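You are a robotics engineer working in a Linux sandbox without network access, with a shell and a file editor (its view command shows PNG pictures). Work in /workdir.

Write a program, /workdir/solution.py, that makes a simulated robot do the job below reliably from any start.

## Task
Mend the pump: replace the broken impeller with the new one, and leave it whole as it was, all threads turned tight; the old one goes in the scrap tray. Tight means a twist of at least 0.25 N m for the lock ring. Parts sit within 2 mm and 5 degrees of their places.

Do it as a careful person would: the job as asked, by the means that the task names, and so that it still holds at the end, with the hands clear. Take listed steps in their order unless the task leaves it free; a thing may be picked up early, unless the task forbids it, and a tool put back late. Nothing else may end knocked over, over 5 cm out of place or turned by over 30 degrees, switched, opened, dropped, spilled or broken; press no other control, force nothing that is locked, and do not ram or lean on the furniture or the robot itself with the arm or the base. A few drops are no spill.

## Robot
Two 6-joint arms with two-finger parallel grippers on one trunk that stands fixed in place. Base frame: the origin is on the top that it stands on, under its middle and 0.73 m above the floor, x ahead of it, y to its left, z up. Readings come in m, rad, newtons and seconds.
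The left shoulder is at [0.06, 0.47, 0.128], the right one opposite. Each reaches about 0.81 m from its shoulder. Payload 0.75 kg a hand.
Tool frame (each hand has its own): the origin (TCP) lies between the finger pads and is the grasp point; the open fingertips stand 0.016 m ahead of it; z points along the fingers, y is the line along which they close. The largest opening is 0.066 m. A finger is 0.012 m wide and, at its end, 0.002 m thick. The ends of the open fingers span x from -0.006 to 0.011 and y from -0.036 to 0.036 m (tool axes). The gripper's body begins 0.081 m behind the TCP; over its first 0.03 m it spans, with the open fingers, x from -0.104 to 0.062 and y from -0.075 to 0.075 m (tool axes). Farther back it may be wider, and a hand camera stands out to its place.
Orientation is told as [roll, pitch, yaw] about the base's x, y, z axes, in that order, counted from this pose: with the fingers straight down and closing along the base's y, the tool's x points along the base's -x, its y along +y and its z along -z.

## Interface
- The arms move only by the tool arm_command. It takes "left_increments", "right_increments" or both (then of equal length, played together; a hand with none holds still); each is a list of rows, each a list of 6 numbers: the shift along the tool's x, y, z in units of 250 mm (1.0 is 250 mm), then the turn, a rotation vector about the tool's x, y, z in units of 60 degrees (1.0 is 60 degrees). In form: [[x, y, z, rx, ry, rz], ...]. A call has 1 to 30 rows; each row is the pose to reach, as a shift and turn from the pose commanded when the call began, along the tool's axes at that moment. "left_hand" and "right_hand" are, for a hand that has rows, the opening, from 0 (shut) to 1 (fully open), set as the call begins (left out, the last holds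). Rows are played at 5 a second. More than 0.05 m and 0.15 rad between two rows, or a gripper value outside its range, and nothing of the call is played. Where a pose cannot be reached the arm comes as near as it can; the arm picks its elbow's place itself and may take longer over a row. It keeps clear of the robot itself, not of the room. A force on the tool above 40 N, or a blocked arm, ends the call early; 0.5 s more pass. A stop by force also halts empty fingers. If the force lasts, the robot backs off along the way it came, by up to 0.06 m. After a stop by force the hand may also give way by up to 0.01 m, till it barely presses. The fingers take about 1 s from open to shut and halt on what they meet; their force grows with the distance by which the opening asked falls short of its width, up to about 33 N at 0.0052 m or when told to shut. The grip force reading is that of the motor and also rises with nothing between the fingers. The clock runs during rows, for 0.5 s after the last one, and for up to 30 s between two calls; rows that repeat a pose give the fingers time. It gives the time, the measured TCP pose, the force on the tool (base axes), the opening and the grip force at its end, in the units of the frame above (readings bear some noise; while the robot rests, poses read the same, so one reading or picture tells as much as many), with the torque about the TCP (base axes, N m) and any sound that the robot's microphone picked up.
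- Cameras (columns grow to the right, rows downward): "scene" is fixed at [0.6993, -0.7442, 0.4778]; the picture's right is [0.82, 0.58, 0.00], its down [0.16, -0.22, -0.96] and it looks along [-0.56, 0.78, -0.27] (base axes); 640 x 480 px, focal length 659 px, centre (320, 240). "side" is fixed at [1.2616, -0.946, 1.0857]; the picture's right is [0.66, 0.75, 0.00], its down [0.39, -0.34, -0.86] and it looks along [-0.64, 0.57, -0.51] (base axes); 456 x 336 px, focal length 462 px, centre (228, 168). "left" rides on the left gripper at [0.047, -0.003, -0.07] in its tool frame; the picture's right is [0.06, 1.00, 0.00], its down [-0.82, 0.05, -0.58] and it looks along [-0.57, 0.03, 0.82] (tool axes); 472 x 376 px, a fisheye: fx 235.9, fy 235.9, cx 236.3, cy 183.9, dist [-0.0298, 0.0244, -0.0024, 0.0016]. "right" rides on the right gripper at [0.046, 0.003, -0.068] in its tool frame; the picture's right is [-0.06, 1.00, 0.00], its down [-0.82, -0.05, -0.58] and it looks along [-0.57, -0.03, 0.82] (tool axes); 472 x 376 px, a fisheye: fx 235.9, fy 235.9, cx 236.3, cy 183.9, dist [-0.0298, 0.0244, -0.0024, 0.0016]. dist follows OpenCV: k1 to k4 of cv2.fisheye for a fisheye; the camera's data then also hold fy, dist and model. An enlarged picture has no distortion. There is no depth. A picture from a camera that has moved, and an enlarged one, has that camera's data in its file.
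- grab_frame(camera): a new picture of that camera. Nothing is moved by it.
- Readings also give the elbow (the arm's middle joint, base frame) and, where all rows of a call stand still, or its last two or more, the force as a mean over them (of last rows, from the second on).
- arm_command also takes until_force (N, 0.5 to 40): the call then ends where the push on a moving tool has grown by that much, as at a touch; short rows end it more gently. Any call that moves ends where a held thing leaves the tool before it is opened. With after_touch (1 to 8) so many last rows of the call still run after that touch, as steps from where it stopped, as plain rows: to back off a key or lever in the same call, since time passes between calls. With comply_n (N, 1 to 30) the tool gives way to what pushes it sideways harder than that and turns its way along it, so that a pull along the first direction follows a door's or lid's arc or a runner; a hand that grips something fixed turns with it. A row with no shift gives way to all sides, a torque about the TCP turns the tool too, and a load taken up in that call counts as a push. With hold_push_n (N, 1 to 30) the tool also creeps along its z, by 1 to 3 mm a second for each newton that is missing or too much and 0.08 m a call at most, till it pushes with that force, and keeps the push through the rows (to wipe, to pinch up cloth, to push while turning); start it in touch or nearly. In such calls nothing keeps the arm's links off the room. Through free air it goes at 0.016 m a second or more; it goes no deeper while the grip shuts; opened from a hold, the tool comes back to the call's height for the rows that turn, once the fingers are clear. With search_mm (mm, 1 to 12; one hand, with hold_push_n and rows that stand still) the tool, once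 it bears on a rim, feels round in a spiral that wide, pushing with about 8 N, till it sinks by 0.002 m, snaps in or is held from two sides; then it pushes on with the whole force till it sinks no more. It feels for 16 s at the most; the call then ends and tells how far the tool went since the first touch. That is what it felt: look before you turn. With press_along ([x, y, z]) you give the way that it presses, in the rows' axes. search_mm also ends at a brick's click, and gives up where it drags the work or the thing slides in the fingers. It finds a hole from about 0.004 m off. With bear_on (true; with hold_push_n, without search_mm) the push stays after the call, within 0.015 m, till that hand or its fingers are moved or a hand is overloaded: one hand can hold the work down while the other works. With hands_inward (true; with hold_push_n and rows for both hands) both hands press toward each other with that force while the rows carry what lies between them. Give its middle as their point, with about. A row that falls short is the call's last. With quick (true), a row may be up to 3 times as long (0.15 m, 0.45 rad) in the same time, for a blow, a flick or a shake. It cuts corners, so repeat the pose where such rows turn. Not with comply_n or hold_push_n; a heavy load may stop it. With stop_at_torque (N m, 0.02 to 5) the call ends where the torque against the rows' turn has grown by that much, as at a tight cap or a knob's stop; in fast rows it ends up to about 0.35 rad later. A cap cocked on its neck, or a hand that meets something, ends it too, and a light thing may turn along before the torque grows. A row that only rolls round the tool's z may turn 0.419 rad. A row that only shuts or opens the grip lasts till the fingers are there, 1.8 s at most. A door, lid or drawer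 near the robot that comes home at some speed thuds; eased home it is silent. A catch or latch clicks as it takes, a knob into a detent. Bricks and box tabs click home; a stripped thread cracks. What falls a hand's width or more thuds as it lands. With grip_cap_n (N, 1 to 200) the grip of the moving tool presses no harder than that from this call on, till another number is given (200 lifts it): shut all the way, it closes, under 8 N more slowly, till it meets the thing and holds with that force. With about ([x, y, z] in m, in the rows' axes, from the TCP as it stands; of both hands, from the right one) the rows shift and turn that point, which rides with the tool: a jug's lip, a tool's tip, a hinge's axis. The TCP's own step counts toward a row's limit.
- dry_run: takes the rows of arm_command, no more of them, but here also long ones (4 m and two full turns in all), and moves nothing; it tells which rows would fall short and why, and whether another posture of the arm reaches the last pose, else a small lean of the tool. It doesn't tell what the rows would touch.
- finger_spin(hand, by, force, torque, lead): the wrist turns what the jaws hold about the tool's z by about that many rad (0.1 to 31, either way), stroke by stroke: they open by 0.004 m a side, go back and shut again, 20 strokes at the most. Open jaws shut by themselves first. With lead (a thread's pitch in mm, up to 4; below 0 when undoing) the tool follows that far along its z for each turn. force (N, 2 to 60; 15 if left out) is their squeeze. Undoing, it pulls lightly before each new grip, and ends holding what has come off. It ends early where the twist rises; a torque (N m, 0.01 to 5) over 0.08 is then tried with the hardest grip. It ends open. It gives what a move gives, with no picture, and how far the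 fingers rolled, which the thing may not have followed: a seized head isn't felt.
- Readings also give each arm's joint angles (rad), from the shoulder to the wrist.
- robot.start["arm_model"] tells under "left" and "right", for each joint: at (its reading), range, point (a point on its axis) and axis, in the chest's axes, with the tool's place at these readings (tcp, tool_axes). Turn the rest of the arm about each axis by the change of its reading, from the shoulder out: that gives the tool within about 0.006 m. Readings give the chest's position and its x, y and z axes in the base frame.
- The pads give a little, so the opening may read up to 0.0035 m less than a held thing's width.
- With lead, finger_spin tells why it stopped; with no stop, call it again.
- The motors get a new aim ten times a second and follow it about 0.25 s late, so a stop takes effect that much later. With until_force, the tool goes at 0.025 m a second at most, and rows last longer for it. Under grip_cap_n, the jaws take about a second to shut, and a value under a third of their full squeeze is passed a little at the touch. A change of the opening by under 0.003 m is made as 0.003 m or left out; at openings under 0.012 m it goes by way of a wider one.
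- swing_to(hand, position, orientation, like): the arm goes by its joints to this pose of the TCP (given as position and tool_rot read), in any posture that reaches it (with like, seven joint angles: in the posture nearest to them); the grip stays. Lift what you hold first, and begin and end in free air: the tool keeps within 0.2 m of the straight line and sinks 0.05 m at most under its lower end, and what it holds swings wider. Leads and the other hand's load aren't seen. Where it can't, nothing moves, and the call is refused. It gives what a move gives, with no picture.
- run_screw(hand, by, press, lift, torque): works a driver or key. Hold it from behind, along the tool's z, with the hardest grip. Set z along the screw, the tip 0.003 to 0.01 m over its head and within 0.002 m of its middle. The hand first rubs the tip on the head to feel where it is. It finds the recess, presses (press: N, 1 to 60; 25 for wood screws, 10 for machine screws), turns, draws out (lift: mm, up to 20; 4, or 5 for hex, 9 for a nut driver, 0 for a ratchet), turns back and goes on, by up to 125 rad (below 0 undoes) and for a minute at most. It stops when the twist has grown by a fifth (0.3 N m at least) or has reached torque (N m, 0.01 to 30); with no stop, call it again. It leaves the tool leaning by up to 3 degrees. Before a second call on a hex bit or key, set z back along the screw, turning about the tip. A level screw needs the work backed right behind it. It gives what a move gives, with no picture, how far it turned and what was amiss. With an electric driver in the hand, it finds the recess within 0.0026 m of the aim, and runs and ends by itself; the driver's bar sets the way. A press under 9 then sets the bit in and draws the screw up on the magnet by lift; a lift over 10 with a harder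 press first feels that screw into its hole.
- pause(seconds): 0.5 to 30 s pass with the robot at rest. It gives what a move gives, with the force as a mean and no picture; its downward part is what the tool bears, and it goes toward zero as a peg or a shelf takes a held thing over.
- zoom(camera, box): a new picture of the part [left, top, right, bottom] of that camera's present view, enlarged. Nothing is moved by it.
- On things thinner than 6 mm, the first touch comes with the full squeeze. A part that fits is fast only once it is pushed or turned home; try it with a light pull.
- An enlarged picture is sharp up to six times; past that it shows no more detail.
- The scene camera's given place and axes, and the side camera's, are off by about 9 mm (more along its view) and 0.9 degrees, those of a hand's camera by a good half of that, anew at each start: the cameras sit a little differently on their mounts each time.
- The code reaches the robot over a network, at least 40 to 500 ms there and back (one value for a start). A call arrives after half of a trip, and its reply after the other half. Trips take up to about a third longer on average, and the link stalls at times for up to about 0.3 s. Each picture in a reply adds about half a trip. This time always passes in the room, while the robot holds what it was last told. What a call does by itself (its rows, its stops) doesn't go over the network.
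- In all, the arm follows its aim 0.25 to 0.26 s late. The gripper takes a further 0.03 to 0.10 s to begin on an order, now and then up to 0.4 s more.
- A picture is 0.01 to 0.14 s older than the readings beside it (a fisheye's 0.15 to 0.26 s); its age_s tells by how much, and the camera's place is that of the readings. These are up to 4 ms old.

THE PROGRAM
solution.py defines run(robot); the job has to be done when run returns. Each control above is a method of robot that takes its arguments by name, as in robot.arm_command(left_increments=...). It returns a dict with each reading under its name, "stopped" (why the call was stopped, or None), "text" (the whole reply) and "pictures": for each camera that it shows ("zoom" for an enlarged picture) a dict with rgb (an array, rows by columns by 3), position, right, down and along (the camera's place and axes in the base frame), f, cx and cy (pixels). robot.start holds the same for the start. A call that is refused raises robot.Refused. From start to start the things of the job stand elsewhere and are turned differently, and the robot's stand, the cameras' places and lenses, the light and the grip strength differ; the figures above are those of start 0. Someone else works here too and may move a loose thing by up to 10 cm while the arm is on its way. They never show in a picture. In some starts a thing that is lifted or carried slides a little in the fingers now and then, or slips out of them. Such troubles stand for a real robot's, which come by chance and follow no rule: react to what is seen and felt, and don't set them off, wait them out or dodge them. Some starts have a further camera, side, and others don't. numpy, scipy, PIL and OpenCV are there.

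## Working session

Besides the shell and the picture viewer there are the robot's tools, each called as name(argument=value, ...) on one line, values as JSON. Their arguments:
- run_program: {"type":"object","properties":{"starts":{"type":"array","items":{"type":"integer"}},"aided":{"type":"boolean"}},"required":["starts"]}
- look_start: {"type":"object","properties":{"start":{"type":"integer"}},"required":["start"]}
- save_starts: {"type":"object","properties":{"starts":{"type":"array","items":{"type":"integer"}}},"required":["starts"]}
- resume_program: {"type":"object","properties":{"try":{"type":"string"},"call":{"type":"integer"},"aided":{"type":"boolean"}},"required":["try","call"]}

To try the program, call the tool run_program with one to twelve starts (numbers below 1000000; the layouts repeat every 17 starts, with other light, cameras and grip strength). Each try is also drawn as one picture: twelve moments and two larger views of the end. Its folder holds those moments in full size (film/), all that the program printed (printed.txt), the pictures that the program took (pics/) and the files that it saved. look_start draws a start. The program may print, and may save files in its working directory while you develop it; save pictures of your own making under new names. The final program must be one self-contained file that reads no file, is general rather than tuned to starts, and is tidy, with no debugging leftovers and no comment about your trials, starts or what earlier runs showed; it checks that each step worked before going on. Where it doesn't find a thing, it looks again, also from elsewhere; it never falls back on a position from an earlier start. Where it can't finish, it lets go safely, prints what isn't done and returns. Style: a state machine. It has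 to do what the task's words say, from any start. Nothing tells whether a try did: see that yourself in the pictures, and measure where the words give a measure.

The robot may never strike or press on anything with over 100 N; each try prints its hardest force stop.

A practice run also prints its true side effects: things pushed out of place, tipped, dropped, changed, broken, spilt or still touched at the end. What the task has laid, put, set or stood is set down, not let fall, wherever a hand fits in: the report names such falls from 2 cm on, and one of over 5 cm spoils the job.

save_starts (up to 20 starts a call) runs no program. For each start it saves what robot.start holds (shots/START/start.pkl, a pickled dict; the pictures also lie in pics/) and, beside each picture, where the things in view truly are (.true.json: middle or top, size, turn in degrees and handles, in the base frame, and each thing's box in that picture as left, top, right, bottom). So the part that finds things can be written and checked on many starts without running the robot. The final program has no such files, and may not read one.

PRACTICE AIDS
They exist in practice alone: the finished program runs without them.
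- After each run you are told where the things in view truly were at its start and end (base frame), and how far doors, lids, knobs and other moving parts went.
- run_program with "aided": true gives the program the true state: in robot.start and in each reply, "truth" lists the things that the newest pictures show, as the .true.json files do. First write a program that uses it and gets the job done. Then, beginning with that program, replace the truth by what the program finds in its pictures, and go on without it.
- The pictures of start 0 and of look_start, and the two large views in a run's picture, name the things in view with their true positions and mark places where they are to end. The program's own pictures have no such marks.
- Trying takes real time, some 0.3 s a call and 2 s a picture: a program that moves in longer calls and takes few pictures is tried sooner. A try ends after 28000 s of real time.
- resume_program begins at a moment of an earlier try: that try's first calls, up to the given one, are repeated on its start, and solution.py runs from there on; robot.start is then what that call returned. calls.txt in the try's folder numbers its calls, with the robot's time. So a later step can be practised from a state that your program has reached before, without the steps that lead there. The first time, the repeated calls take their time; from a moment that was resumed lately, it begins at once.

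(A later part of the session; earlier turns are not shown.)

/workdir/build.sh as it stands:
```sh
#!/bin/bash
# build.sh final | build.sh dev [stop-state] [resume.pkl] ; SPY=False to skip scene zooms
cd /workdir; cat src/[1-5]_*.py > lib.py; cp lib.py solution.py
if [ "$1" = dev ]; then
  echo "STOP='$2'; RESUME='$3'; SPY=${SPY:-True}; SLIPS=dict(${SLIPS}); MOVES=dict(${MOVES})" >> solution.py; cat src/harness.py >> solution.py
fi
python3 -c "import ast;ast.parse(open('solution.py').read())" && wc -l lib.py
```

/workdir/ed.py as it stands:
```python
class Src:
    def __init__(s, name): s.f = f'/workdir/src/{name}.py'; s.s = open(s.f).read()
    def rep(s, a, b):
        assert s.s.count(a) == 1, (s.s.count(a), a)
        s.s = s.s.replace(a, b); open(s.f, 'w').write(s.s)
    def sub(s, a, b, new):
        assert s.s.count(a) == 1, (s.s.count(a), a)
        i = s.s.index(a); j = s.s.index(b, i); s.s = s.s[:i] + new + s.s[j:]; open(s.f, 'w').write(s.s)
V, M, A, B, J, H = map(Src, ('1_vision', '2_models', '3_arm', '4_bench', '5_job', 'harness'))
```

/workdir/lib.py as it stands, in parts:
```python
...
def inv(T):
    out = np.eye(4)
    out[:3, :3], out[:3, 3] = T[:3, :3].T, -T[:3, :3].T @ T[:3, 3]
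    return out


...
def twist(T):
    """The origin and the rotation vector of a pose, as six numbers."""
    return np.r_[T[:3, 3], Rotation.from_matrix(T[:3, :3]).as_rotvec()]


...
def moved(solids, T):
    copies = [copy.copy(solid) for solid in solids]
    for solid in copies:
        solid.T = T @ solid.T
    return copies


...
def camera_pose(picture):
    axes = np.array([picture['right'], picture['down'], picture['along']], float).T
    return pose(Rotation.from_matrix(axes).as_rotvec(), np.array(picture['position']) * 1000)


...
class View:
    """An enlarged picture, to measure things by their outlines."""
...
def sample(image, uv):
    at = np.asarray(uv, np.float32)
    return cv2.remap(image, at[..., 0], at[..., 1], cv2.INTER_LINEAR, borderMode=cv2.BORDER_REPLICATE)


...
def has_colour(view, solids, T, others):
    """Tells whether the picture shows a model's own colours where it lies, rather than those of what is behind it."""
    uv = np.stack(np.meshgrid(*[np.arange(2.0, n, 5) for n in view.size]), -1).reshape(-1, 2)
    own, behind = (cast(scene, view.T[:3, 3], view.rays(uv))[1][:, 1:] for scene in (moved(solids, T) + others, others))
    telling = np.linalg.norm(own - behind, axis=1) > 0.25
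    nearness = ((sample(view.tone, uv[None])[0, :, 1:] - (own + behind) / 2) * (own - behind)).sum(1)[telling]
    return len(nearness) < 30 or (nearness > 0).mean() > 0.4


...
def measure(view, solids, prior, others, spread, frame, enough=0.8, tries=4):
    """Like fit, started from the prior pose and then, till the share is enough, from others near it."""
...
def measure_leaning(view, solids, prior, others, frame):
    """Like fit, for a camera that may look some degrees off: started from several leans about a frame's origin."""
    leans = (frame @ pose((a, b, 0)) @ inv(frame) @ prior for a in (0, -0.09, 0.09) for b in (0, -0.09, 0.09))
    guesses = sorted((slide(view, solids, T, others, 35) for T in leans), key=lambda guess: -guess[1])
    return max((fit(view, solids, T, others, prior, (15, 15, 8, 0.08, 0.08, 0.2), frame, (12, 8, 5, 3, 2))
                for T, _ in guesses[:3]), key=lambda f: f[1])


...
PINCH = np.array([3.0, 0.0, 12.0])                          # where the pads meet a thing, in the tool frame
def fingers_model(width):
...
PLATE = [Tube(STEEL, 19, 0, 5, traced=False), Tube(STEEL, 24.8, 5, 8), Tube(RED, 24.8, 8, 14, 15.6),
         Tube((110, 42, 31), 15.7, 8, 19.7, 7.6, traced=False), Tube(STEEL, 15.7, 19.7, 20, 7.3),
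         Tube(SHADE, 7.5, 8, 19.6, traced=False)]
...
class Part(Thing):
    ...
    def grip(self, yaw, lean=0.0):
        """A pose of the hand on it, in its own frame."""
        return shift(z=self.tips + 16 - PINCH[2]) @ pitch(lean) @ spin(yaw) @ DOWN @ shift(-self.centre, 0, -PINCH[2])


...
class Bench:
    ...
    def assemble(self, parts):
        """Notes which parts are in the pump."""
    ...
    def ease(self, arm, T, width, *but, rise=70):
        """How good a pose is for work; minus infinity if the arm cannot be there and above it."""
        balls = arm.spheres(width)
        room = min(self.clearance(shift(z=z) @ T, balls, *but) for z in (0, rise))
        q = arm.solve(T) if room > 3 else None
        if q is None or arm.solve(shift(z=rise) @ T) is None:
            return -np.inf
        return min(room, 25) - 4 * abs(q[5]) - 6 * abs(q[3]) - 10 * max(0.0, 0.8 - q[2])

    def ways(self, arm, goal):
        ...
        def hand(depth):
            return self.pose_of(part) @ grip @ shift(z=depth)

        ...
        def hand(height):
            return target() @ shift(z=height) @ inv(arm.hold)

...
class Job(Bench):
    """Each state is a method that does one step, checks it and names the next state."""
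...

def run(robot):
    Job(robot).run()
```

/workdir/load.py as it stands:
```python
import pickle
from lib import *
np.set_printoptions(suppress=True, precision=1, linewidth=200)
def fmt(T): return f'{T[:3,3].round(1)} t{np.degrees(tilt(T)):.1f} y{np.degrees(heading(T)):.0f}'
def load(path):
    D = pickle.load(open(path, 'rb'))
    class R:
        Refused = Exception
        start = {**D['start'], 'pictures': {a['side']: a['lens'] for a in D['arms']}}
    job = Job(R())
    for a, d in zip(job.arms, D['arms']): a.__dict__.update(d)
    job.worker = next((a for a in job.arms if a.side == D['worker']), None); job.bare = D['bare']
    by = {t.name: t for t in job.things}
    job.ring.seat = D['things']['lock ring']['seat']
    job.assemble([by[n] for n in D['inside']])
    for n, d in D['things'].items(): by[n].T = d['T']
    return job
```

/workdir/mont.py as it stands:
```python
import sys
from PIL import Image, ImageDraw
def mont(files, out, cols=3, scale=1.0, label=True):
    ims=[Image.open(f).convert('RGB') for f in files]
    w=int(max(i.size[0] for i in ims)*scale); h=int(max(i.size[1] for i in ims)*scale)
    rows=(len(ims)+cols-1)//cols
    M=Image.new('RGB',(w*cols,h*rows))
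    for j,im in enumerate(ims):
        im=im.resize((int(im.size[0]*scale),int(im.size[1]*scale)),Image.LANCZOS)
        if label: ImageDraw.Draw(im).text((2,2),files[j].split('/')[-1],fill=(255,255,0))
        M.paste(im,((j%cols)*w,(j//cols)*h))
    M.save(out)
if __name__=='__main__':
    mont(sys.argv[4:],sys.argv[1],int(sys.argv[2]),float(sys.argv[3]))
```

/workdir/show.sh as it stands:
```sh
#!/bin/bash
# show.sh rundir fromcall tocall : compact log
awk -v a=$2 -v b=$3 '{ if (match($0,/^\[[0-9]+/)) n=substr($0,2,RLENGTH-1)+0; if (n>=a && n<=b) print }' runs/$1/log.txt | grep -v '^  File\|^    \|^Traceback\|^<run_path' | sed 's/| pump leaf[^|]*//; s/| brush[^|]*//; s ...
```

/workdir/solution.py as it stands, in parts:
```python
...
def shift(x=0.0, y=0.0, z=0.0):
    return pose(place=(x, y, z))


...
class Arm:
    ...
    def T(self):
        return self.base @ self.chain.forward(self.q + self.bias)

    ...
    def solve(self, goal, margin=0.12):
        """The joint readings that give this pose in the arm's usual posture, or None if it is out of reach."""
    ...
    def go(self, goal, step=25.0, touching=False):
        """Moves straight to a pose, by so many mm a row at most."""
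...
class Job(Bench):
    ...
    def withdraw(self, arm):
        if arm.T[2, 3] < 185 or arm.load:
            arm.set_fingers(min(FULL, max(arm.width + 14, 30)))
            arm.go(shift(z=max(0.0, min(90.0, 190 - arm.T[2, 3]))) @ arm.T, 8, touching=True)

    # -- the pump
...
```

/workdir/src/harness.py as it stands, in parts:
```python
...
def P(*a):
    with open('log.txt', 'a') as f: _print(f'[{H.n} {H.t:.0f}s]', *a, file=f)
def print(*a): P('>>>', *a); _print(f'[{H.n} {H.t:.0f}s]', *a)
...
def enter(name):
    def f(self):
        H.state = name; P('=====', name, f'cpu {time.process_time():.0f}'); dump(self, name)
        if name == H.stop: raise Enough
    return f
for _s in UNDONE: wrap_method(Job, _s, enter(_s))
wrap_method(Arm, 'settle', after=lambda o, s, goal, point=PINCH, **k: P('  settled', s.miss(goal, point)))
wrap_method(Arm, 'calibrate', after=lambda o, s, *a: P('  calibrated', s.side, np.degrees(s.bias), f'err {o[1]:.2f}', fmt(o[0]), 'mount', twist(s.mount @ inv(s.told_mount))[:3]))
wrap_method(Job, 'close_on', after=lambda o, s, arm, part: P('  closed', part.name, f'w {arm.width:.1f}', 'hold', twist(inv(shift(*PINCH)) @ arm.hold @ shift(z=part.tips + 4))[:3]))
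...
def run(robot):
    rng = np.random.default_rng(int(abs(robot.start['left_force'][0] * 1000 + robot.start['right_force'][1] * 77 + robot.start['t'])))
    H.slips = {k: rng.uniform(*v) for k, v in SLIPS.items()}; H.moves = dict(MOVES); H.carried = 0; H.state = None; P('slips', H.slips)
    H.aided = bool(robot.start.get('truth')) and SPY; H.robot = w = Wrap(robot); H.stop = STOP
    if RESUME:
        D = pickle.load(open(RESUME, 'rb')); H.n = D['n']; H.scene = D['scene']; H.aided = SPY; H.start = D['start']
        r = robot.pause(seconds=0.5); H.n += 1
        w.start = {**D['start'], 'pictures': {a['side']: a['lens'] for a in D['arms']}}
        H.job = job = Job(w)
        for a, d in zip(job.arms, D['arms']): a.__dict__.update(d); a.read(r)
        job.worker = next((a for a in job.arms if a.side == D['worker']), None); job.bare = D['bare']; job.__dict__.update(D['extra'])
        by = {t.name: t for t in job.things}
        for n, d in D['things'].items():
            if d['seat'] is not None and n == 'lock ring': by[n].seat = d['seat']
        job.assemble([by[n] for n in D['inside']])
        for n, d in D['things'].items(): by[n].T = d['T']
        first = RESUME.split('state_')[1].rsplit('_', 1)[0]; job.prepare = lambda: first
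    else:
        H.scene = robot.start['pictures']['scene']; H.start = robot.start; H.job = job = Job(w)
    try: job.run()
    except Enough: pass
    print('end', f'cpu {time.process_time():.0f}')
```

View /tmp/a.png

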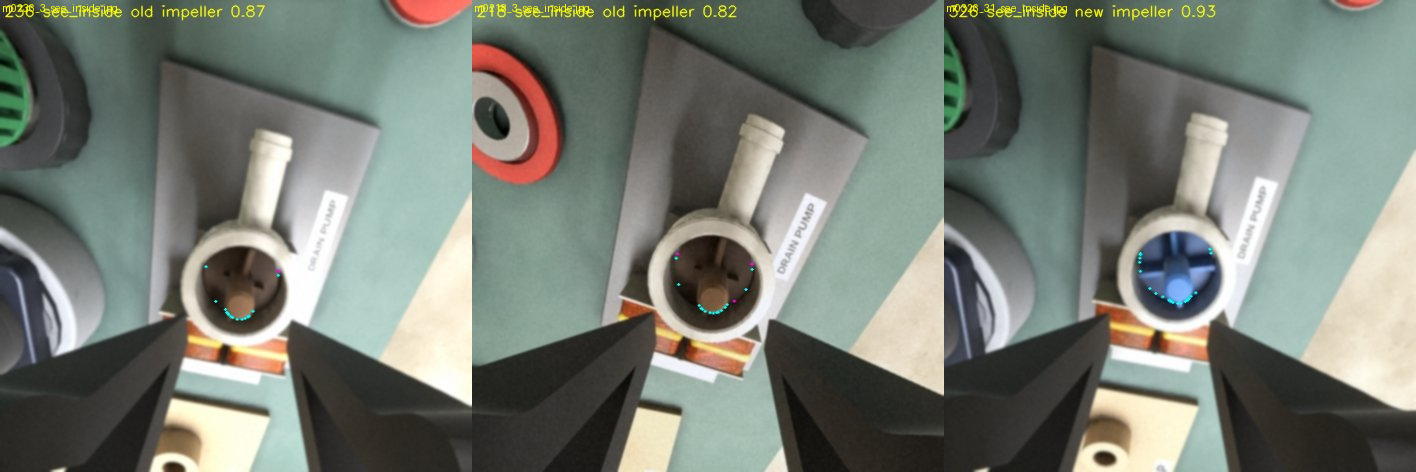

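```bash
cd /workdir && python3 - <<'E'
from ed import *
old="""    nearness = ((sample(view.tone, uv[None])[0, :, 1:] - (own + behind) / 2) * (own - behind)).sum(1)[telling]
"""
new="""    shown = sample(view.tone, uv[None])[0, :, 1:]
    nearness = ((shown - np.median(shown - own, 0) - (own + behind) / 2) * (own - behind)).sum(1)[telling]
"""
V.rep(old,new); H.rep(old,new)
V.rep('''rather than those of what is behind it."""''','''rather than those of what is behind it.
    The picture as a whole sets the white balance."""''')
E
grep -n "letting go\|out of reach" runs/046_start27/log.txt runs/046_start214/log.txt | cut -c1-200; ./show.sh 046_start214 385 440 170 | grep -v "^\[[0-9]* [0-9]*s\] \(watch\|see\|colour\)" | head -60
```

```text
runs/046_start27/log.txt:401:[444 774s] >>> letting go: a pose is out of reach of the right arm
runs/046_start214/log.txt:346:[413 724s] >>> letting go: a pose is out of reach of the right arm
[387 680s] TRUTH released body [185. 0.] 90.0 | new impel [ 0 1 56] t0 | wear plat [ 0 1 80] t0 | sealing r [ 1 1 81] t0 | pump cove [-105 93 21] t0 | slip ring [-105 93 
[389 681s] inspected wear plate (array([0. , 0.1, 0.3]), (0.8))
[389 681s] ===== fit_top cpu 82
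[389 681s] plan cover ('right', (58.5), '[ 93.5 102.6 63.6] t179.8 y89', '[202.8 14.5 147.3] t179.6 y89')
[401 707s] settled [-0.3 -1.1 -4.1]
[407 716s] settled [-0.2 0.1 -0.9]
[409 719s] closed cover w 41.0 hold [ 1. 0. -0.3]
[410 721s] INJECT slip cover [93.1 96.3 15. ] t1.4 y74
[411 722s] >>> fit_top: the cover slipped out of the fingers (injected)
[411 722s] Traceback (most recent call last):

[412 722s] TRUTH trouble body [185. 0.] 90.0 | new impel [ 0 1 56] t0 | wear plat [ 0 1 80] t0 | sealing r [ 1 1 81] t0 | pump cove [-107 87 21] t0 | slip ring [-107 87 7
[413 724s] >>> letting go: a pose is out of reach of the right arm
[413 724s] ===== fit_top cpu 83
[420 745s] inspected cover False
[422 752s] patches (85, 140, 89) [(92, 94, 0), (-92, 134, 0)]
[424 755s] patches (85, 140, 89) [(92, 92, 0), (-90, 134, 0)]
[425 755s] identify cover 0.62 d [-0.4 0.4 1.6 0.2 -0. -0.1] [92.5 93.6 1.2] t0.2 y-0
[425 755s] plan cover ('right', (58.9), '[92.5 96.4 64.2] t179.8 y90', '[202.6 14.1 147.9] t179.9 y90')
[431 770s] settled [-0.9 -0.2 -1.8]
[436 779s] settled [-0.2 1. 0.1]
[438 781s] closed cover w 42.6 hold [ 2. -0. 2.3]
```

```bash
cd /workdir && python3 - <<'E'
from ed import *
J.rep("""            arm.go(shift(z=max(0.0, min(90.0, 190 - arm.T[2, 3]))) @ arm.T, 8, touching=True)
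""","""            rises = (shift(z=z) @ arm.T for z in np.linspace(np.clip(190 - arm.T[2, 3], 0, 90), 0, 7))
            arm.go(next((T for T in rises if arm.solve(T) is not None), arm.T), 8, touching=True)
""")
E
./build.sh final; python3 -m pyflakes solution.py 2>&1 | head; awk 'length > 125' solution.py | wc -l; awk 'length > 120' solution.py | wc -l; cp -r src /tmp/src_049
```

```text
1592 lib.py
python3.13: No module named pyflakes
3
19
```

run_program(starts=[300,301,302,303,304,305])

```text
start 300: the program ran to its end; ended at 821 s after 386 calls; force stops 0; side effects: none; picture: runs/049_start300/film.png
truly, at the start (base frame, m): new impeller middle [0.12, -0.201, 0.041], turned -89.0 degrees; pump cover middle [0.185, 0.05, 0.105], turned 90.0 degrees; lock ring middle [0.185, 0.05, 0.082], turned 90.0 degrees; inlet strainer middle [0.185, 0.05, 0.133], turned 90.0 degrees; scrap tray top [0.14, 0.237, 0.004], turned 79.0 degrees; pump body middle [0.185, 0.05, 0.038], turned 90.0 degrees; scrap tray middle [0.14, 0.237, 0.018], turned 79.0 degrees; pump parts board middle [0.112, -0.225, 0.019], turned 74.0 degrees
truly, at the end (base frame, m): new impeller middle [0.185, 0.051, 0.056], turned -90.0 degrees; wear plate middle [0.185, 0.051, 0.08], turned 89.0 degrees; sealing ring middle [0.185, 0.051, 0.081], turned 88.0 degrees; pump cover middle [0.185, 0.051, 0.105], turned 87.0 degrees; slip ring middle [0.185, 0.051, 0.09], turned 84.0 degrees; lock ring middle [0.185, 0.051, 0.082], turned 78.0 degrees; inlet strainer middle [0.185, 0.051, 0.133], turned 87.0 degrees; broken impeller middle [0.138, 0.237, 0.036], turned 91.0 degrees; scrap tray top [0.14, 0.237, 0.004], turned 79.0 degrees; scrap tray middle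 [0.14, 0.237, 0.018], turned 79.0 degrees; pump parts board middle [0.112, -0.225, 0.019], turned 74.0 degrees; pump body middle [0.185, 0.051, 0.038], turned 91.0 degrees
The pump is mended.

start 301: the program ran to its end; ended at 778 s after 421 calls; force stops 0; side effects: none; picture: runs/049_start301/film.png
truly, at the start (base frame, m): new impeller middle [0.106, -0.208, 0.041], turned -41.0 degrees; pump cover middle [0.135, 0.0, 0.105], turned 90.0 degrees; slip ring middle [0.135, 0.0, 0.09], turned 90.0 degrees; lock ring middle [0.135, 0.0, 0.082], turned 90.0 degrees; inlet strainer middle [0.135, 0.0, 0.133], turned 90.0 degrees; scrap tray top [0.09, 0.206, 0.004], turned 72.0 degrees; pump body middle [0.135, 0.0, 0.038], turned 90.0 degrees; scrap tray middle [0.09, 0.206, 0.018], turned 72.0 degrees; pump parts board middle [0.084, -0.224, 0.019], turned 91.0 degrees
truly, at the end (base frame, m): new impeller middle [0.135, 0.0, 0.056], turned -46.0 degrees; wear plate middle [0.135, -0.001, 0.08], turned 81.0 degrees; sealing ring middle [0.135, -0.001, 0.081], turned 84.0 degrees; pump cover middle [0.135, -0.001, 0.105], turned 90.0 degrees; slip ring middle [0.135, 0.0, 0.09], turned 84.0 degrees; lock ring middle [0.135, 0.0, 0.082], turned 94.0 degrees; inlet strainer middle [0.135, -0.001, 0.133], turned 90.0 degrees; broken impeller middle [0.09, 0.21, 0.036], turned 97.0 degrees; scrap tray top [0.09, 0.206, 0.004], turned 72.0 degrees; scrap tray middle [0.09, 0.206, 0.018], turned 72.0 degrees; pump parts board middle [0.084, -0.224, 0.019], turned 91.0 degrees
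The pump is mended.

start 302: the program ran to its end; ended at 709 s after 377 calls; force stops 0; side effects: none; picture: runs/049_start302/film.png
truly, at the start (base frame, m): new impeller middle [0.123, -0.18, 0.041], turned -160.0 degrees; pump cover middle [0.135, 0.05, 0.105], turned 90.0 degrees; lock ring middle [0.135, 0.05, 0.082], turned 90.0 degrees; inlet strainer middle [0.135, 0.05, 0.133], turned 90.0 degrees; scrap tray top [0.047, 0.278, 0.004], turned 89.0 degrees; scrap tray middle [0.047, 0.278, 0.018], turned 89.0 degrees; pump body middle [0.135, 0.05, 0.038], turned 90.0 degrees
truly, at the end (base frame, m): new impeller middle [0.136, 0.05, 0.056], turned -160.0 degrees; wear plate middle [0.135, 0.05, 0.08], turned 80.0 degrees; sealing ring middle [0.135, 0.049, 0.081], turned 76.0 degrees; pump cover middle [0.135, 0.049, 0.105], turned 86.0 degrees; slip ring middle [0.135, 0.049, 0.09], turned 79.0 degrees; lock ring middle [0.135, 0.05, 0.082], turned 71.0 degrees; inlet strainer middle [0.135, 0.049, 0.133], turned 86.0 degrees; broken impeller middle [0.05, 0.298, 0.036], turned 90.0 degrees; scrap tray top [0.047, 0.278, 0.004], turned 89.0 degrees; scrap tray middle [0.047, 0.278, 0.018], turned 89.0 degrees; pump parts board middle [0.043, -0.2, 0.019], turned 89.0 degrees
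The pump is mended.

start 303: the program ran to its end; ended at 967 s after 479 calls; force stops 0; side effects: none; picture: runs/049_start303/film.png
truly, at the start (base frame, m): new impeller middle [0.207, -0.135, 0.041], turned 95.0 degrees; pump cover middle [0.185, 0.05, 0.105], turned 90.0 degrees; lock ring middle [0.185, 0.05, 0.082], turned 90.0 degrees; inlet strainer middle [0.185, 0.05, 0.133], turned 90.0 degrees; scrap tray top [0.083, 0.256, 0.004], turned 59.0 degrees; pump body middle [0.185, 0.05, 0.038], turned 90.0 degrees; pump parts board middle [0.115, -0.22, 0.019], turned 95.0 degrees; scrap tray middle [0.083, 0.256, 0.018], turned 59.0 degrees
truly, at the end (base frame, m): new impeller middle [0.185, 0.05, 0.056], turned 32.0 degrees; sealing ring middle [0.185, 0.05, 0.081], turned 32.0 degrees; pump cover middle [0.186, 0.05, 0.105], turned 82.0 degrees; slip ring middle [0.186, 0.049, 0.09], turned 73.0 degrees; lock ring middle [0.185, 0.05, 0.082], turned 75.0 degrees; inlet strainer middle [0.186, 0.05, 0.133], turned 82.0 degrees; broken impeller middle [0.082, 0.258, 0.036], turned 89.0 degrees; scrap tray top [0.083, 0.256, 0.004], turned 59.0 degrees; scrap tray middle [0.083, 0.256, 0.018], turned 59.0 degrees; pump parts board middle [0.115, -0.22, 0.019], turned 95.0 degrees; pump body middle [0.185, 0.05, 0.038], turned 90.0 degrees
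fit_plate: the wear plate does not go down to its place
The pump is mended.

start 304: the program ran to its end; ended at 805 s after 398 calls; force stops 0; side effects: none; picture: runs/049_start304/film.png
truly, at the start (base frame, m): new impeller middle [0.042, -0.093, 0.041], turned 92.0 degrees; pump cover middle [0.135, 0.05, 0.105], turned 90.0 degrees; lock ring middle [0.135, 0.05, 0.082], turned 90.0 degrees; inlet strainer middle [0.135, 0.05, 0.133], turned 90.0 degrees; scrap tray top [0.024, 0.259, 0.004], turned 105.0 degrees; scrap tray middle [0.024, 0.259, 0.018], turned 105.0 degrees
truly, at the end (base frame, m): new impeller middle [0.135, 0.049, 0.056], turned 90.0 degrees; wear plate middle [0.135, 0.05, 0.08], turned 92.0 degrees; sealing ring middle [0.135, 0.05, 0.081], turned 94.0 degrees; pump cover middle [0.134, 0.05, 0.105], turned 88.0 degrees; slip ring middle [0.134, 0.05, 0.09], turned 84.0 degrees; lock ring middle [0.135, 0.05, 0.082], turned 92.0 degrees; inlet strainer middle [0.134, 0.05, 0.133], turned 88.0 degrees; broken impeller middle [0.025, 0.259, 0.036], turned 90.0 degrees; scrap tray top [0.024, 0.259, 0.004], turned 105.0 degrees; scrap tray middle [0.024, 0.259, 0.018], turned 105.0 degrees; pump parts board middle [0.014, -0.213, 0.019], turned 92.0 degrees
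The pump is mended.

start 305: the program ran to its end; ended at 832 s after 420 calls; force stops 0; side effects: none; picture: runs/049_start305/film.png
truly, at the start (base frame, m): new impeller middle [0.0, -0.201, 0.041], turned 146.0 degrees; pump cover middle [0.135, 0.05, 0.105], turned 90.0 degrees; lock ring middle [0.135, 0.05, 0.082], turned 90.0 degrees; inlet strainer middle [0.135, 0.05, 0.133], turned 90.0 degrees; scrap tray top [0.135, 0.265, 0.004], turned 108.0 degrees; scrap tray middle [0.135, 0.265, 0.018], turned 108.0 degrees; pump body middle [0.135, 0.05, 0.038], turned 90.0 degrees
truly, at the end (base frame, m): new impeller middle [0.135, 0.053, 0.056], turned 146.0 degrees; wear plate middle [0.135, 0.053, 0.08], turned 90.0 degrees; sealing ring middle [0.134, 0.054, 0.081], turned 90.0 degrees; pump cover middle [0.134, 0.053, 0.105], turned 88.0 degrees; slip ring middle [0.134, 0.053, 0.09], turned 87.0 degrees; lock ring middle [0.135, 0.053, 0.082], turned 77.0 degrees; inlet strainer middle [0.134, 0.053, 0.133], turned 88.0 degrees; broken impeller middle [0.134, 0.274, 0.036], turned 93.0 degrees; scrap tray top [0.135, 0.265, 0.004], turned 108.0 degrees; scrap tray middle [0.135, 0.265, 0.018], turned 108.0 degrees; pump parts board middle [0.012, -0.229, 0.019], turned 92.0 degrees
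The pump is mended.
```

View /workdir/runs/049_start303/film.png

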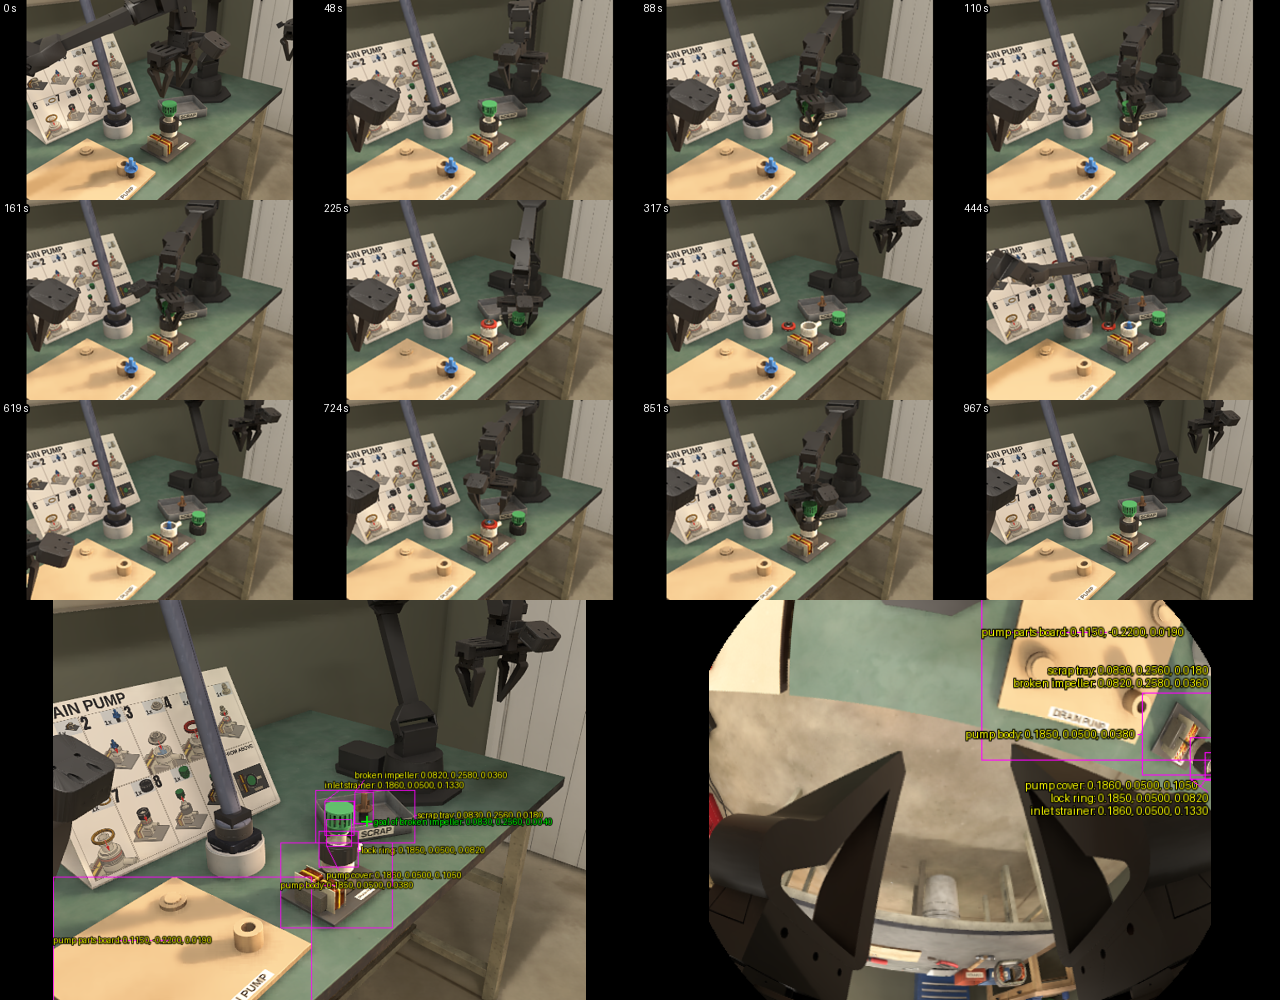

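```bash
cd /workdir; cat runs/049_start303/printed.txt; ls runs/049_start303/pics | grep -v json | sed -n '1,400p' | tr '\n' ' ' | cut -c1-2500; sed -n '285,345p' runs/049_start303/calls.txt | cut -c1-110
```

```text
fit_plate: the wear plate does not go down to its place
The pump is mended.
000_left.png 000_right.png 000_scene.png 000_side.png 004_zoom.png 005_zoom.png 008_left.png 011_left.png 012_zoom.png 015_zoom.png 017_zoom.png 020_zoom.png 023_zoom.png 025_zoom.png 028_zoom.png 030_zoom.png 033_left.png 035_left.png 038_left.png 040_left.png 043_left.png 045_zoom.png 048_zoom.png 050_zoom.png 061_zoom.png 072_zoom.png 088_zoom.png 107_zoom.png 122_zoom.png 133_zoom.png 136_zoom.png 141_zoom.png 154_zoom.png 157_zoom.png 159_zoom.png 163_zoom.png 168_zoom.png 173_zoom.png 182_zoom.png 185_zoom.png 187_zoom.png 190_zoom.png 195_zoom.png 198_left.png 201_zoom.png 208_zoom.png 212_zoom.png 214_zoom.png 216_zoom.png 219_zoom.png 221_zoom.png 223_zoom.png 225_zoom.png 227_right.png 230_right.png 231_zoom.png 234_zoom.png 236_zoom.png 239_zoom.png 245_zoom.png 249_zoom.png 251_zoom.png 270_zoom.png 274_zoom.png 277_zoom.png 280_zoom.png 287_zoom.png 290_zoom.png 292_zoom.png 308_zoom.png 322_zoom.png 335_right.png 337_right.png 339_right.png 341_zoom.png 349_zoom.png 355_zoom.png 357_zoom.png 360_zoom.png 365_zoom.png 368_zoom.png 370_zoom.png 380_zoom.png 399_zoom.png 403_zoom.png 405_zoom.png 408_zoom.png 415_zoom.png 419_zoom.png 421_zoom.png 435_zoom.png 437_zoom.png 440_zoom.png 442_zoom.png 460_zoom.png 480_zoom.png 495_zoom.png 511_zoom.png 530_zoom.png 532_zoom.png 
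285 566.3 s arm_command
286 573.0 s arm_command
287 579.6 s arm_command
288 581.9 s arm_command
289 586.5 s arm_command
290 586.6 s grab_frame
291 590.2 s arm_command
292 590.3 s grab_frame
293 593.8 s arm_command
294 593.9 s grab_frame
295 598.9 s arm_command
296 599.0 s zoom
297 601.6 s arm_command
298 603.6 s arm_command
299 605.6 s arm_command
300 607.1 s arm_command
301 608.3 s arm_command
302 610.5 s arm_command
303 611.8 s arm_command
304 611.9 s zoom
305 613.2 s arm_command
306 617.2 s arm_command
307 618.7 s arm_command
308 621.5 s arm_command
309 621.6 s zoom
310 624.0 s arm_command
311 624.1 s zoom
312 625.6 s arm_command
313 627.6 s arm_command
314 627.8 s zoom
315 629.4 s arm_command
316 630.8 s arm_command
317 631.8 s arm_command
318 634.6 s arm_command
319 634.8 s zoom
320 639.4 s arm_command
321 645.1 s arm_command
322 645.2 s zoom
323 647.6 s arm_command
324 647.8 s zoom
325 649.6 s arm_command
326 652.1 s arm_command
327 654.1 s arm_command
328 656.1 s arm_command
329 662.8 s arm_command
330 669.4 s arm_command
331 676.0 s arm_command
332 677.5 s arm_command
333 677.6 s zoom
334 679.5 s arm_command
335 680.9 s arm_command
336 683.1 s arm_command
337 685.1 s arm_command
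338 687.4 s arm_command
339 689.4 s arm_command
340 691.6 s arm_command
341 694.0 s arm_command
342 700.7 s arm_command
343 702.7 s arm_command
344 704.9 s arm_command
345 706.3 s arm_command
```

```bash
cd /workdir && P=runs/049_start303/pics; python3 mont.py /tmp/a.png 4 0.75 $P/280_zoom.png $P/287_zoom.png $P/290_zoom.png $P/292_zoom.png $P/308_zoom.png $P/322_zoom.png $P/341_zoom.png $P/349_zoom.png $P/365_zoom.png $P/368_zoom.png $P/370_zoom.png $P/380_zoom.png
```

```text
(no output)
```

View /tmp/a.png

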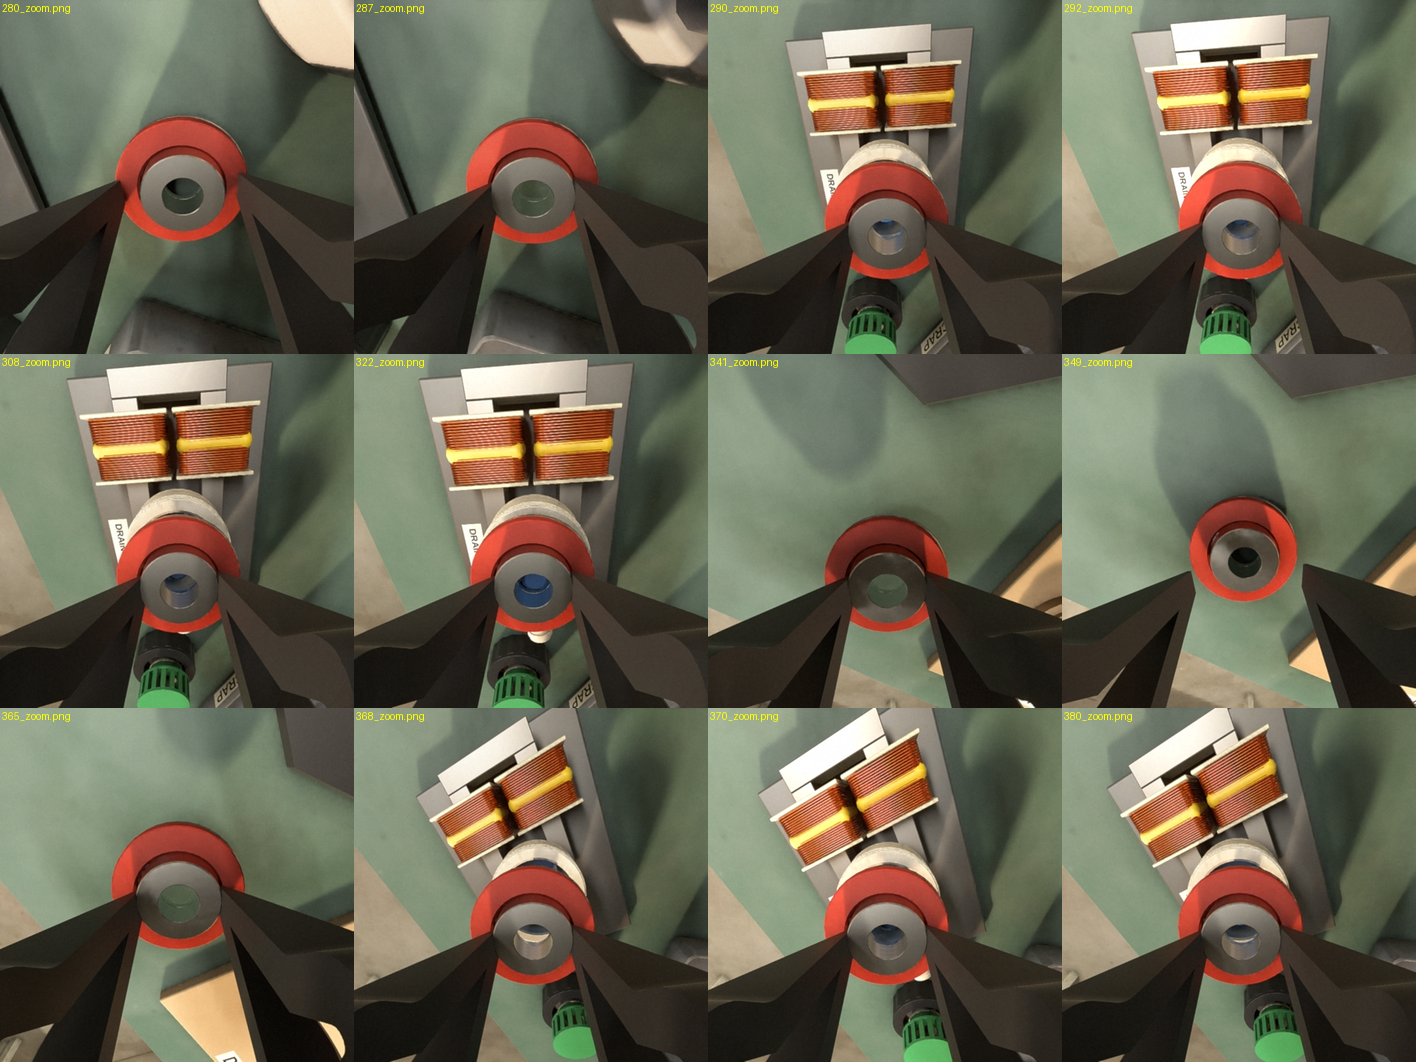

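```bash
cd /workdir && ./build.sh dev fit_top
```

```text
1592 lib.py
```

run_program(starts=[303], aided=true)

```text
start 303: the program ran to its end; ended at 505 s after 283 calls; force stops 0; side effects: none; picture: runs/050_start303/film.png
truly, at the start (base frame, m): new impeller middle [0.207, -0.135, 0.041], turned 95.0 degrees; pump cover middle [0.185, 0.05, 0.105], turned 90.0 degrees; lock ring middle [0.185, 0.05, 0.082], turned 90.0 degrees; inlet strainer middle [0.185, 0.05, 0.133], turned 90.0 degrees; scrap tray top [0.083, 0.256, 0.004], turned 59.0 degrees; pump body middle [0.185, 0.05, 0.038], turned 90.0 degrees; pump parts board middle [0.115, -0.22, 0.019], turned 95.0 degrees; scrap tray middle [0.083, 0.256, 0.018], turned 59.0 degrees
truly, at the end (base frame, m): new impeller middle [0.185, 0.05, 0.056], turned 95.0 degrees; wear plate middle [0.185, 0.05, 0.08], turned 86.0 degrees; sealing ring middle [0.184, 0.05, 0.081], turned 86.0 degrees; pump cover middle [0.074, 0.081, 0.021], turned 89.0 degrees; slip ring middle [0.074, 0.081, 0.007], turned 81.0 degrees; lock ring middle [0.073, 0.082, 0.015], turned -93.0 degrees; inlet strainer middle [0.074, 0.081, 0.049], turned 89.0 degrees; broken impeller middle [0.082, 0.258, 0.036], turned 90.0 degrees; scrap tray top [0.083, 0.256, 0.004], turned 59.0 degrees; pump body middle [0.185, 0.05, 0.038], turned 90.0 degrees; scrap tray middle [0.083, 0.256, 0.018], turned 59.0 degrees; pump parts board middle [0.115, -0.22, 0.019], turned 95.0 degrees; pump leaflet middle [-0.204, 0.007, 0.133], turned 88.0 degrees
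[283 505s] end cpu 56
```

```bash
cd /workdir; ./show.sh 050_start303 0 33 170 | grep "calibrated\|====="; ./show.sh 050_start303 190 283 190 | grep -v "patches\|colour\|see_inside\|see_pump pump .* leaning" | tail -52; grep -c . runs/049_start303/calls.txt; ls runs/049_start303/
```

```text
[0 0s] ===== prepare cpu 0
[4 7s] ===== survey cpu 2
[24 51s] calibrated left [-0. -0.2 0.1 -3.4 -2.9 0.6] err 0.90 [203.5 53.8 0. ] t0.0 y1 mount [ 4.5 2.6 -1.1]
[190 326s] see old impeller 0.89 d [-0.3 1.3 -0.4 -0.1 -0.1 0. ] [ 96.3 259.2 2.7] t0.3 y1
[190 326s] ===== fit_new cpu 35
[205 364s] calibrated right [-0. -0.8 0.6 3.5 0.6 -5.1] err 0.74 [171.5 54.1 0. ] t0.0 y1 mount [ 0.7 1.1 -3.1]
[210 372s] identify new impeller 0.82 d [-1.4 -2. 6.1 0. 0.2 0.1] [ 231.1 -131. 6.5] t0.2 y0
[210 372s] identify new impeller 0.40 d [ 1.4 1.9 -6.4 -0. 0.1 7.5] [ 193.4 -119. 0.9] t72.3 y-15
[210 372s] identify new impeller 0.29 d [-0.7 2. -4.4 -0. -0. 3. ] [ 192.4 -122.5 5.4] t72.1 y3
[210 372s] identify new impeller 0.26 d [-1. 0.7 0.8 0. -0. 3.7] [ 268.6 -124.5 11.5] t72.2 y-176
[210 372s] plan new impeller ('right', (58.6), '[ 232.1 -128.1 72.5] t179.8 y75', '[204.9 56.7 90. ] t180.0 y75')
[213 378s] see new impeller 0.96 d [-0.4 -0.5 1.9 0. 0. -0. ] [ 230.7 -131.5 8.4] t0.2 y0
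[215 380s] see new impeller 0.74 d [-0.2 0.2 1.1 0. 0.1 -0. ] [ 230.5 -131.4 9.6] t0.2 y0
[216 382s] settled [-0.4 0. -0.5]
[218 385s] see new impeller 0.67 d [-0. 0.1 0.4 -0.1 -0. 0. ] [ 230.5 -131.3 9.9] t0.2 y0
[220 388s] closed new impeller w 10.5 hold [-0.5 0. -1.9]
[222 390s] see_load new impeller 0.79 d [ 0.8 -0.1 0.3 -0.6 -1.4 -0. ] [ 229.3 -131.2 28. ] t1.3 y0
[223 390s] TRUTH picked body [185. 50.] 90.0 | new impel [ 22 -186 60] t2 | wear plat [ 20 132 10] t0 | sealing r [ 20 132 11] t0 | pump cove [-111 31 21] t0 | lock ring [-112 32 15] t0 | in
[227 400s] see_load new impeller 0.81 d [ 0.1 -0.1 -0.4 0.1 0.2 -0. ] [203.6 52.6 60.9] t1.3 y-0
[227 400s] see_pump pump 0.70 d [ 0.1 -0.2 0.4 -0. -0.2 0.2] [204.5 53.6 0.4] t0.2 y1
[229 402s] see_load new impeller 0.78 d [ 0.1 -0.1 -0.3 0.1 -0.3 -0. ] [203.7 53.9 56. ] t0.5 y0
[229 402s] see_pump pump 0.67 d [ 0.2 -0.2 0.4 0.1 -0.2 -0. ] [204.7 53.5 0.4] t0.2 y1
[231 406s] settled [0.1 0.2 0.2]
[240 425s] lowered new impeller rest 0.9 xy [0.2 0.9] f [1.8, 6.4, 13.4]
[241 431s] stirred 2.0 0.9 -> 1.0 xy [0.4 0.5] f [1.0, 5.3, -1.6]
[245 436s] TRUTH released body [185. 50.] 90.0 | new impel [ 0 0 56] t0 | wear plat [ 20 132 10] t0 | sealing r [ 20 132 11] t0 | pump cove [-111 31 21] t0 | lock ring [-112 32 15] t0 | inle
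[248 446s] see_pump pump 0.61 d [-0.5 0.2 0.5 -0.2 0.1 -0.2] [203.7 53.4 0.5] t0.3 y1
[248 446s] inspected new impeller (array([ 0.1, 0.2, -0.1]), (0.7))
[248 446s] ===== fit_plate cpu 51
[248 446s] plan wear plate ('left', (56.8), '[222.9 184. 31.4] t179.7 y-59', '[205.5 51.2 101.8] t179.7 y-59')
[251 452s] see wear plate 0.98 d [ 0.4 -0.1 -0. 0.1 0.1 -0. ] [221.6 186.5 0.1] t0.4 y1
[253 455s] see wear plate 0.91 d [-0. 0.2 -0.2 0.2 0.2 -0. ] [221.5 186.9 -0.1] t0.8 y1
[254 458s] settled [ 0.2 0.6 -0.1]
[256 460s] see wear plate 0.72 d [ 0.2 -0. 0. 0.1 0.3 0. ] [221.5 186.9 -0.1] t1.1 y1
[258 463s] settled [ 0.9 -0.2 -0. ]
[260 465s] closed wear plate w 29.4 hold [-0.9 0. 0. ]
[262 468s] see_load wear plate 0.75 d [ 1.1 -0.4 -0. 0.1 0.4 -0. ] [220.1 189.7 21.1] t1.9 y1
[263 468s] TRUTH picked body [185. 50.] 90.0 | new impel [ 0 0 56] t0 | wear plat [ 20 135 32] t0 | sealing r [ 19 135 33] t0 | pump cove [-111 31 21] t0 | lock ring [-112 32 15] t0 | inlet 
[267 478s] see_load wear plate 0.71 d [ 0.1 -0.1 -0.1 0.2 0.1 -0. ] [205.1 54.3 103.9] t0.4 y1
[267 478s] see_pump pump 0.63 d [-0.3 0.1 0.7 -0.1 -0.1 -0. ] [203.6 53.6 0.7] t0.2 y1
[269 481s] see_load wear plate 0.70 d [ 0.3 0.1 -0.4 0.2 0.3 0. ] [204. 54.2 92.8] t0.4 y1
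[269 481s] see_pump pump 0.64 d [ 0.1 0.2 0.5 -0.1 0. -0.2] [203.6 53.9 0.5] t0.1 y1
[270 483s] settled [-0.6 -0.1 -0.5]
[276 496s] lowered wear plate rest 0.3 xy [-0.2 -0.9] f [-1.2, -2.9, 6.5]
[281 502s] TRUTH released body [185. 50.] 90.0 | new impel [ 0 0 56] t0 | wear plat [ 0 0 80] t0 | sealing r [-1 0 81] t0 | pump cove [-111 31 21] t0 | lock ring [-112 32 15] t0 | inlet str 
[283 505s] see_pump pump 0.63 d [-0. -0.4 0.6 0.1 -0.1 0.4] [203.7 53.7 0.6] t0.1 y1
[283 505s] inspected wear plate (array([-0.2, -0.1, -0.2]), (1.1))
[283 505s] ===== fit_top cpu 56
[283 505s] >>> end cpu 56
479
calls.txt
film
film.png
pics
printed.txt
solution.py
```

```bash
cd /workdir && cat > /tmp/an.py <<'E'
import json,sys
sys.path.insert(0,'/workdir')
from load import *
from PIL import Image
job=load('runs/050_start303/state_fit_plate_248.pkl'); arm=job.arms[1]
job.assemble([job.new])
for n in (290,292,308,322,368,370,380):
    f=f'runs/049_start303/pics/{n}_zoom'
    p=json.load(open(f+'.json')); p['rgb']=np.array(Image.open(f+'.png').convert('RGB'))
    if n==290: print({k:v for k,v in p.items() if k!='rgb'})
    for k,v in (('position','pos'),):
        if k not in p and v in p: p[k]=p[v]
    C=camera_pose(p); view=View(p,C); hand=C@inv(arm.mount)
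    fingers=moved(fingers_model(29.5),hand)
    hold=inv(job.plate.grip(0)); plate=hand@hold
    plate,s1=measure(view,PLATE,plate,fingers,(3,1,3,.05,.1,.01),hand@shift(*PINCH))
    pump,s2=measure_leaning(view,job.pump.solids,shift(185,50),fingers+moved(PLATE,plate),shift(185,50,60))
    pump,s2=measure(view,job.pump.solids,pump,fingers+moved(PLATE,plate),(3,3,3,.03,.03,.05),pump@shift(z=75))
    R=inv(pump@shift(z=70))@plate
    print(n,f'{s1:.2f} {s2:.2f}','plate from seat',R[:3,3],'tilt',np.degrees(R[:2,2]),'hold',twist(inv(hand@hold)@plate)[:3], 'hand', hand[:3,3])
E
python3 /tmp/an.py
```

```text
{'position': [0.1726, 0.0141, 0.1935], 'right': [-0.9905, 0.1246, -0.0595], 'down': [0.07, 0.8244, 0.5616], 'along': [0.119, 0.5521, -0.8253], 'f': 326.3, 'cx': 244.0, 'cy': 357.5, 'age_s': 0.202}
290 0.58 0.70 plate from seat [-1.   0.6 25.1] tilt [-0.   1.7] hold [-0.3 -0.5  1. ] hand [183.9  60.  119.2]
292 0.64 0.68 plate from seat [-0.7  0.5 20.6] tilt [ 0.4 -0.3] hold [-0.2 -0.5  1. ] hand [184.5  59.  115.3]
308 0.67 0.69 plate from seat [ 0.6  0.3 20. ] tilt [ 1.  -2.3] hold [-0.5 -0.7  1.3] hand [184.6  60.6 111.4]
322 0.65 0.70 plate from seat [ 1.1 -0.2 10. ] tilt [-0.   0.4] hold [-0.9 -0.7  1.3] hand [186.1  59.2 104.1]
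368 0.58 0.69 plate from seat [ 2.2 -0.6 33.4] tilt [ 0.  -0.3] hold [-1.5 -0.2  0.8] hand [188.8  59.6 127.6]
370 0.63 0.70 plate from seat [ 0.9  0.8 19.6] tilt [-0.4  0.5] hold [-1.6 -0.6  0.7] hand [187.1  60.6 114.5]
380 0.55 0.69 plate from seat [-1.2  2.1 23.1] tilt [-0.1 -1.9] hold [-1.4 -0.2  0.7] hand [186.4  61.1 118. ]
```

```bash
cd /workdir && python3 - <<'E'
from ed import *
B.rep("""        return min(room, 25) - 4 * abs(q[5]) - 6 * abs(q[3]) - 10 * max(0.0, 0.8 - q[2])
""","""        reach = np.linalg.norm(T[:2, 3] - arm.shoulder)
        return min(room, 25) - 4 * abs(q[5]) - 6 * abs(q[3]) - 0.04 * max(0.0, reach - 400)
""")
H.rep("""        if name == H.stop: raise Enough
""","""        if name == H.stop: raise Enough
        if name in H.pumps and self.pump.T is not None:
            H.pumps.remove(name); a = H.rng.uniform(0, 6.3); d = H.rng.uniform(30, 70); P('INJECT pump move', round(d), round(np.degrees(a)))
            self.pump.T = shift(d * np.cos(a), d * np.sin(a)) @ self.pump.T
""")
H.rep("""H.moves = dict(MOVES);""","""H.moves = dict(MOVES); H.rng = rng; H.pumps = list(rng.choice(['open_top', 'remove_plate', 'scrap_old', 'fit_new', 'fit_plate', 'fit_top', 'tighten'], H.moves.pop('pump', 0), replace=False)); H.once = {k: rng.uniform() < H.moves.pop(k, 0) for k in ('reopen', 'pass_over')}; P('inject', H.pumps, H.once);""")
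H.rep("""def run(robot):
""","""_check, _plan = Job.check, Job.plan
def check(self):
    if H.once.pop('reopen', 0): P('INJECT reopen'); return 'reopen'
    return _check(self)
def plan(self, part, *a):
    if part is self.new and H.once.pop('pass_over', 0): P('INJECT pass_over'); return -np.inf, None, None, None
    return _plan(self, part, *a)
Job.check, Job.plan = check, plan
def run(robot):
""")
E
MOVES="fit_plate=1,fit_top=1,pump=2,reopen=0.3,pass_over=0.4" ./build.sh dev
```

```text
1593 lib.py
```

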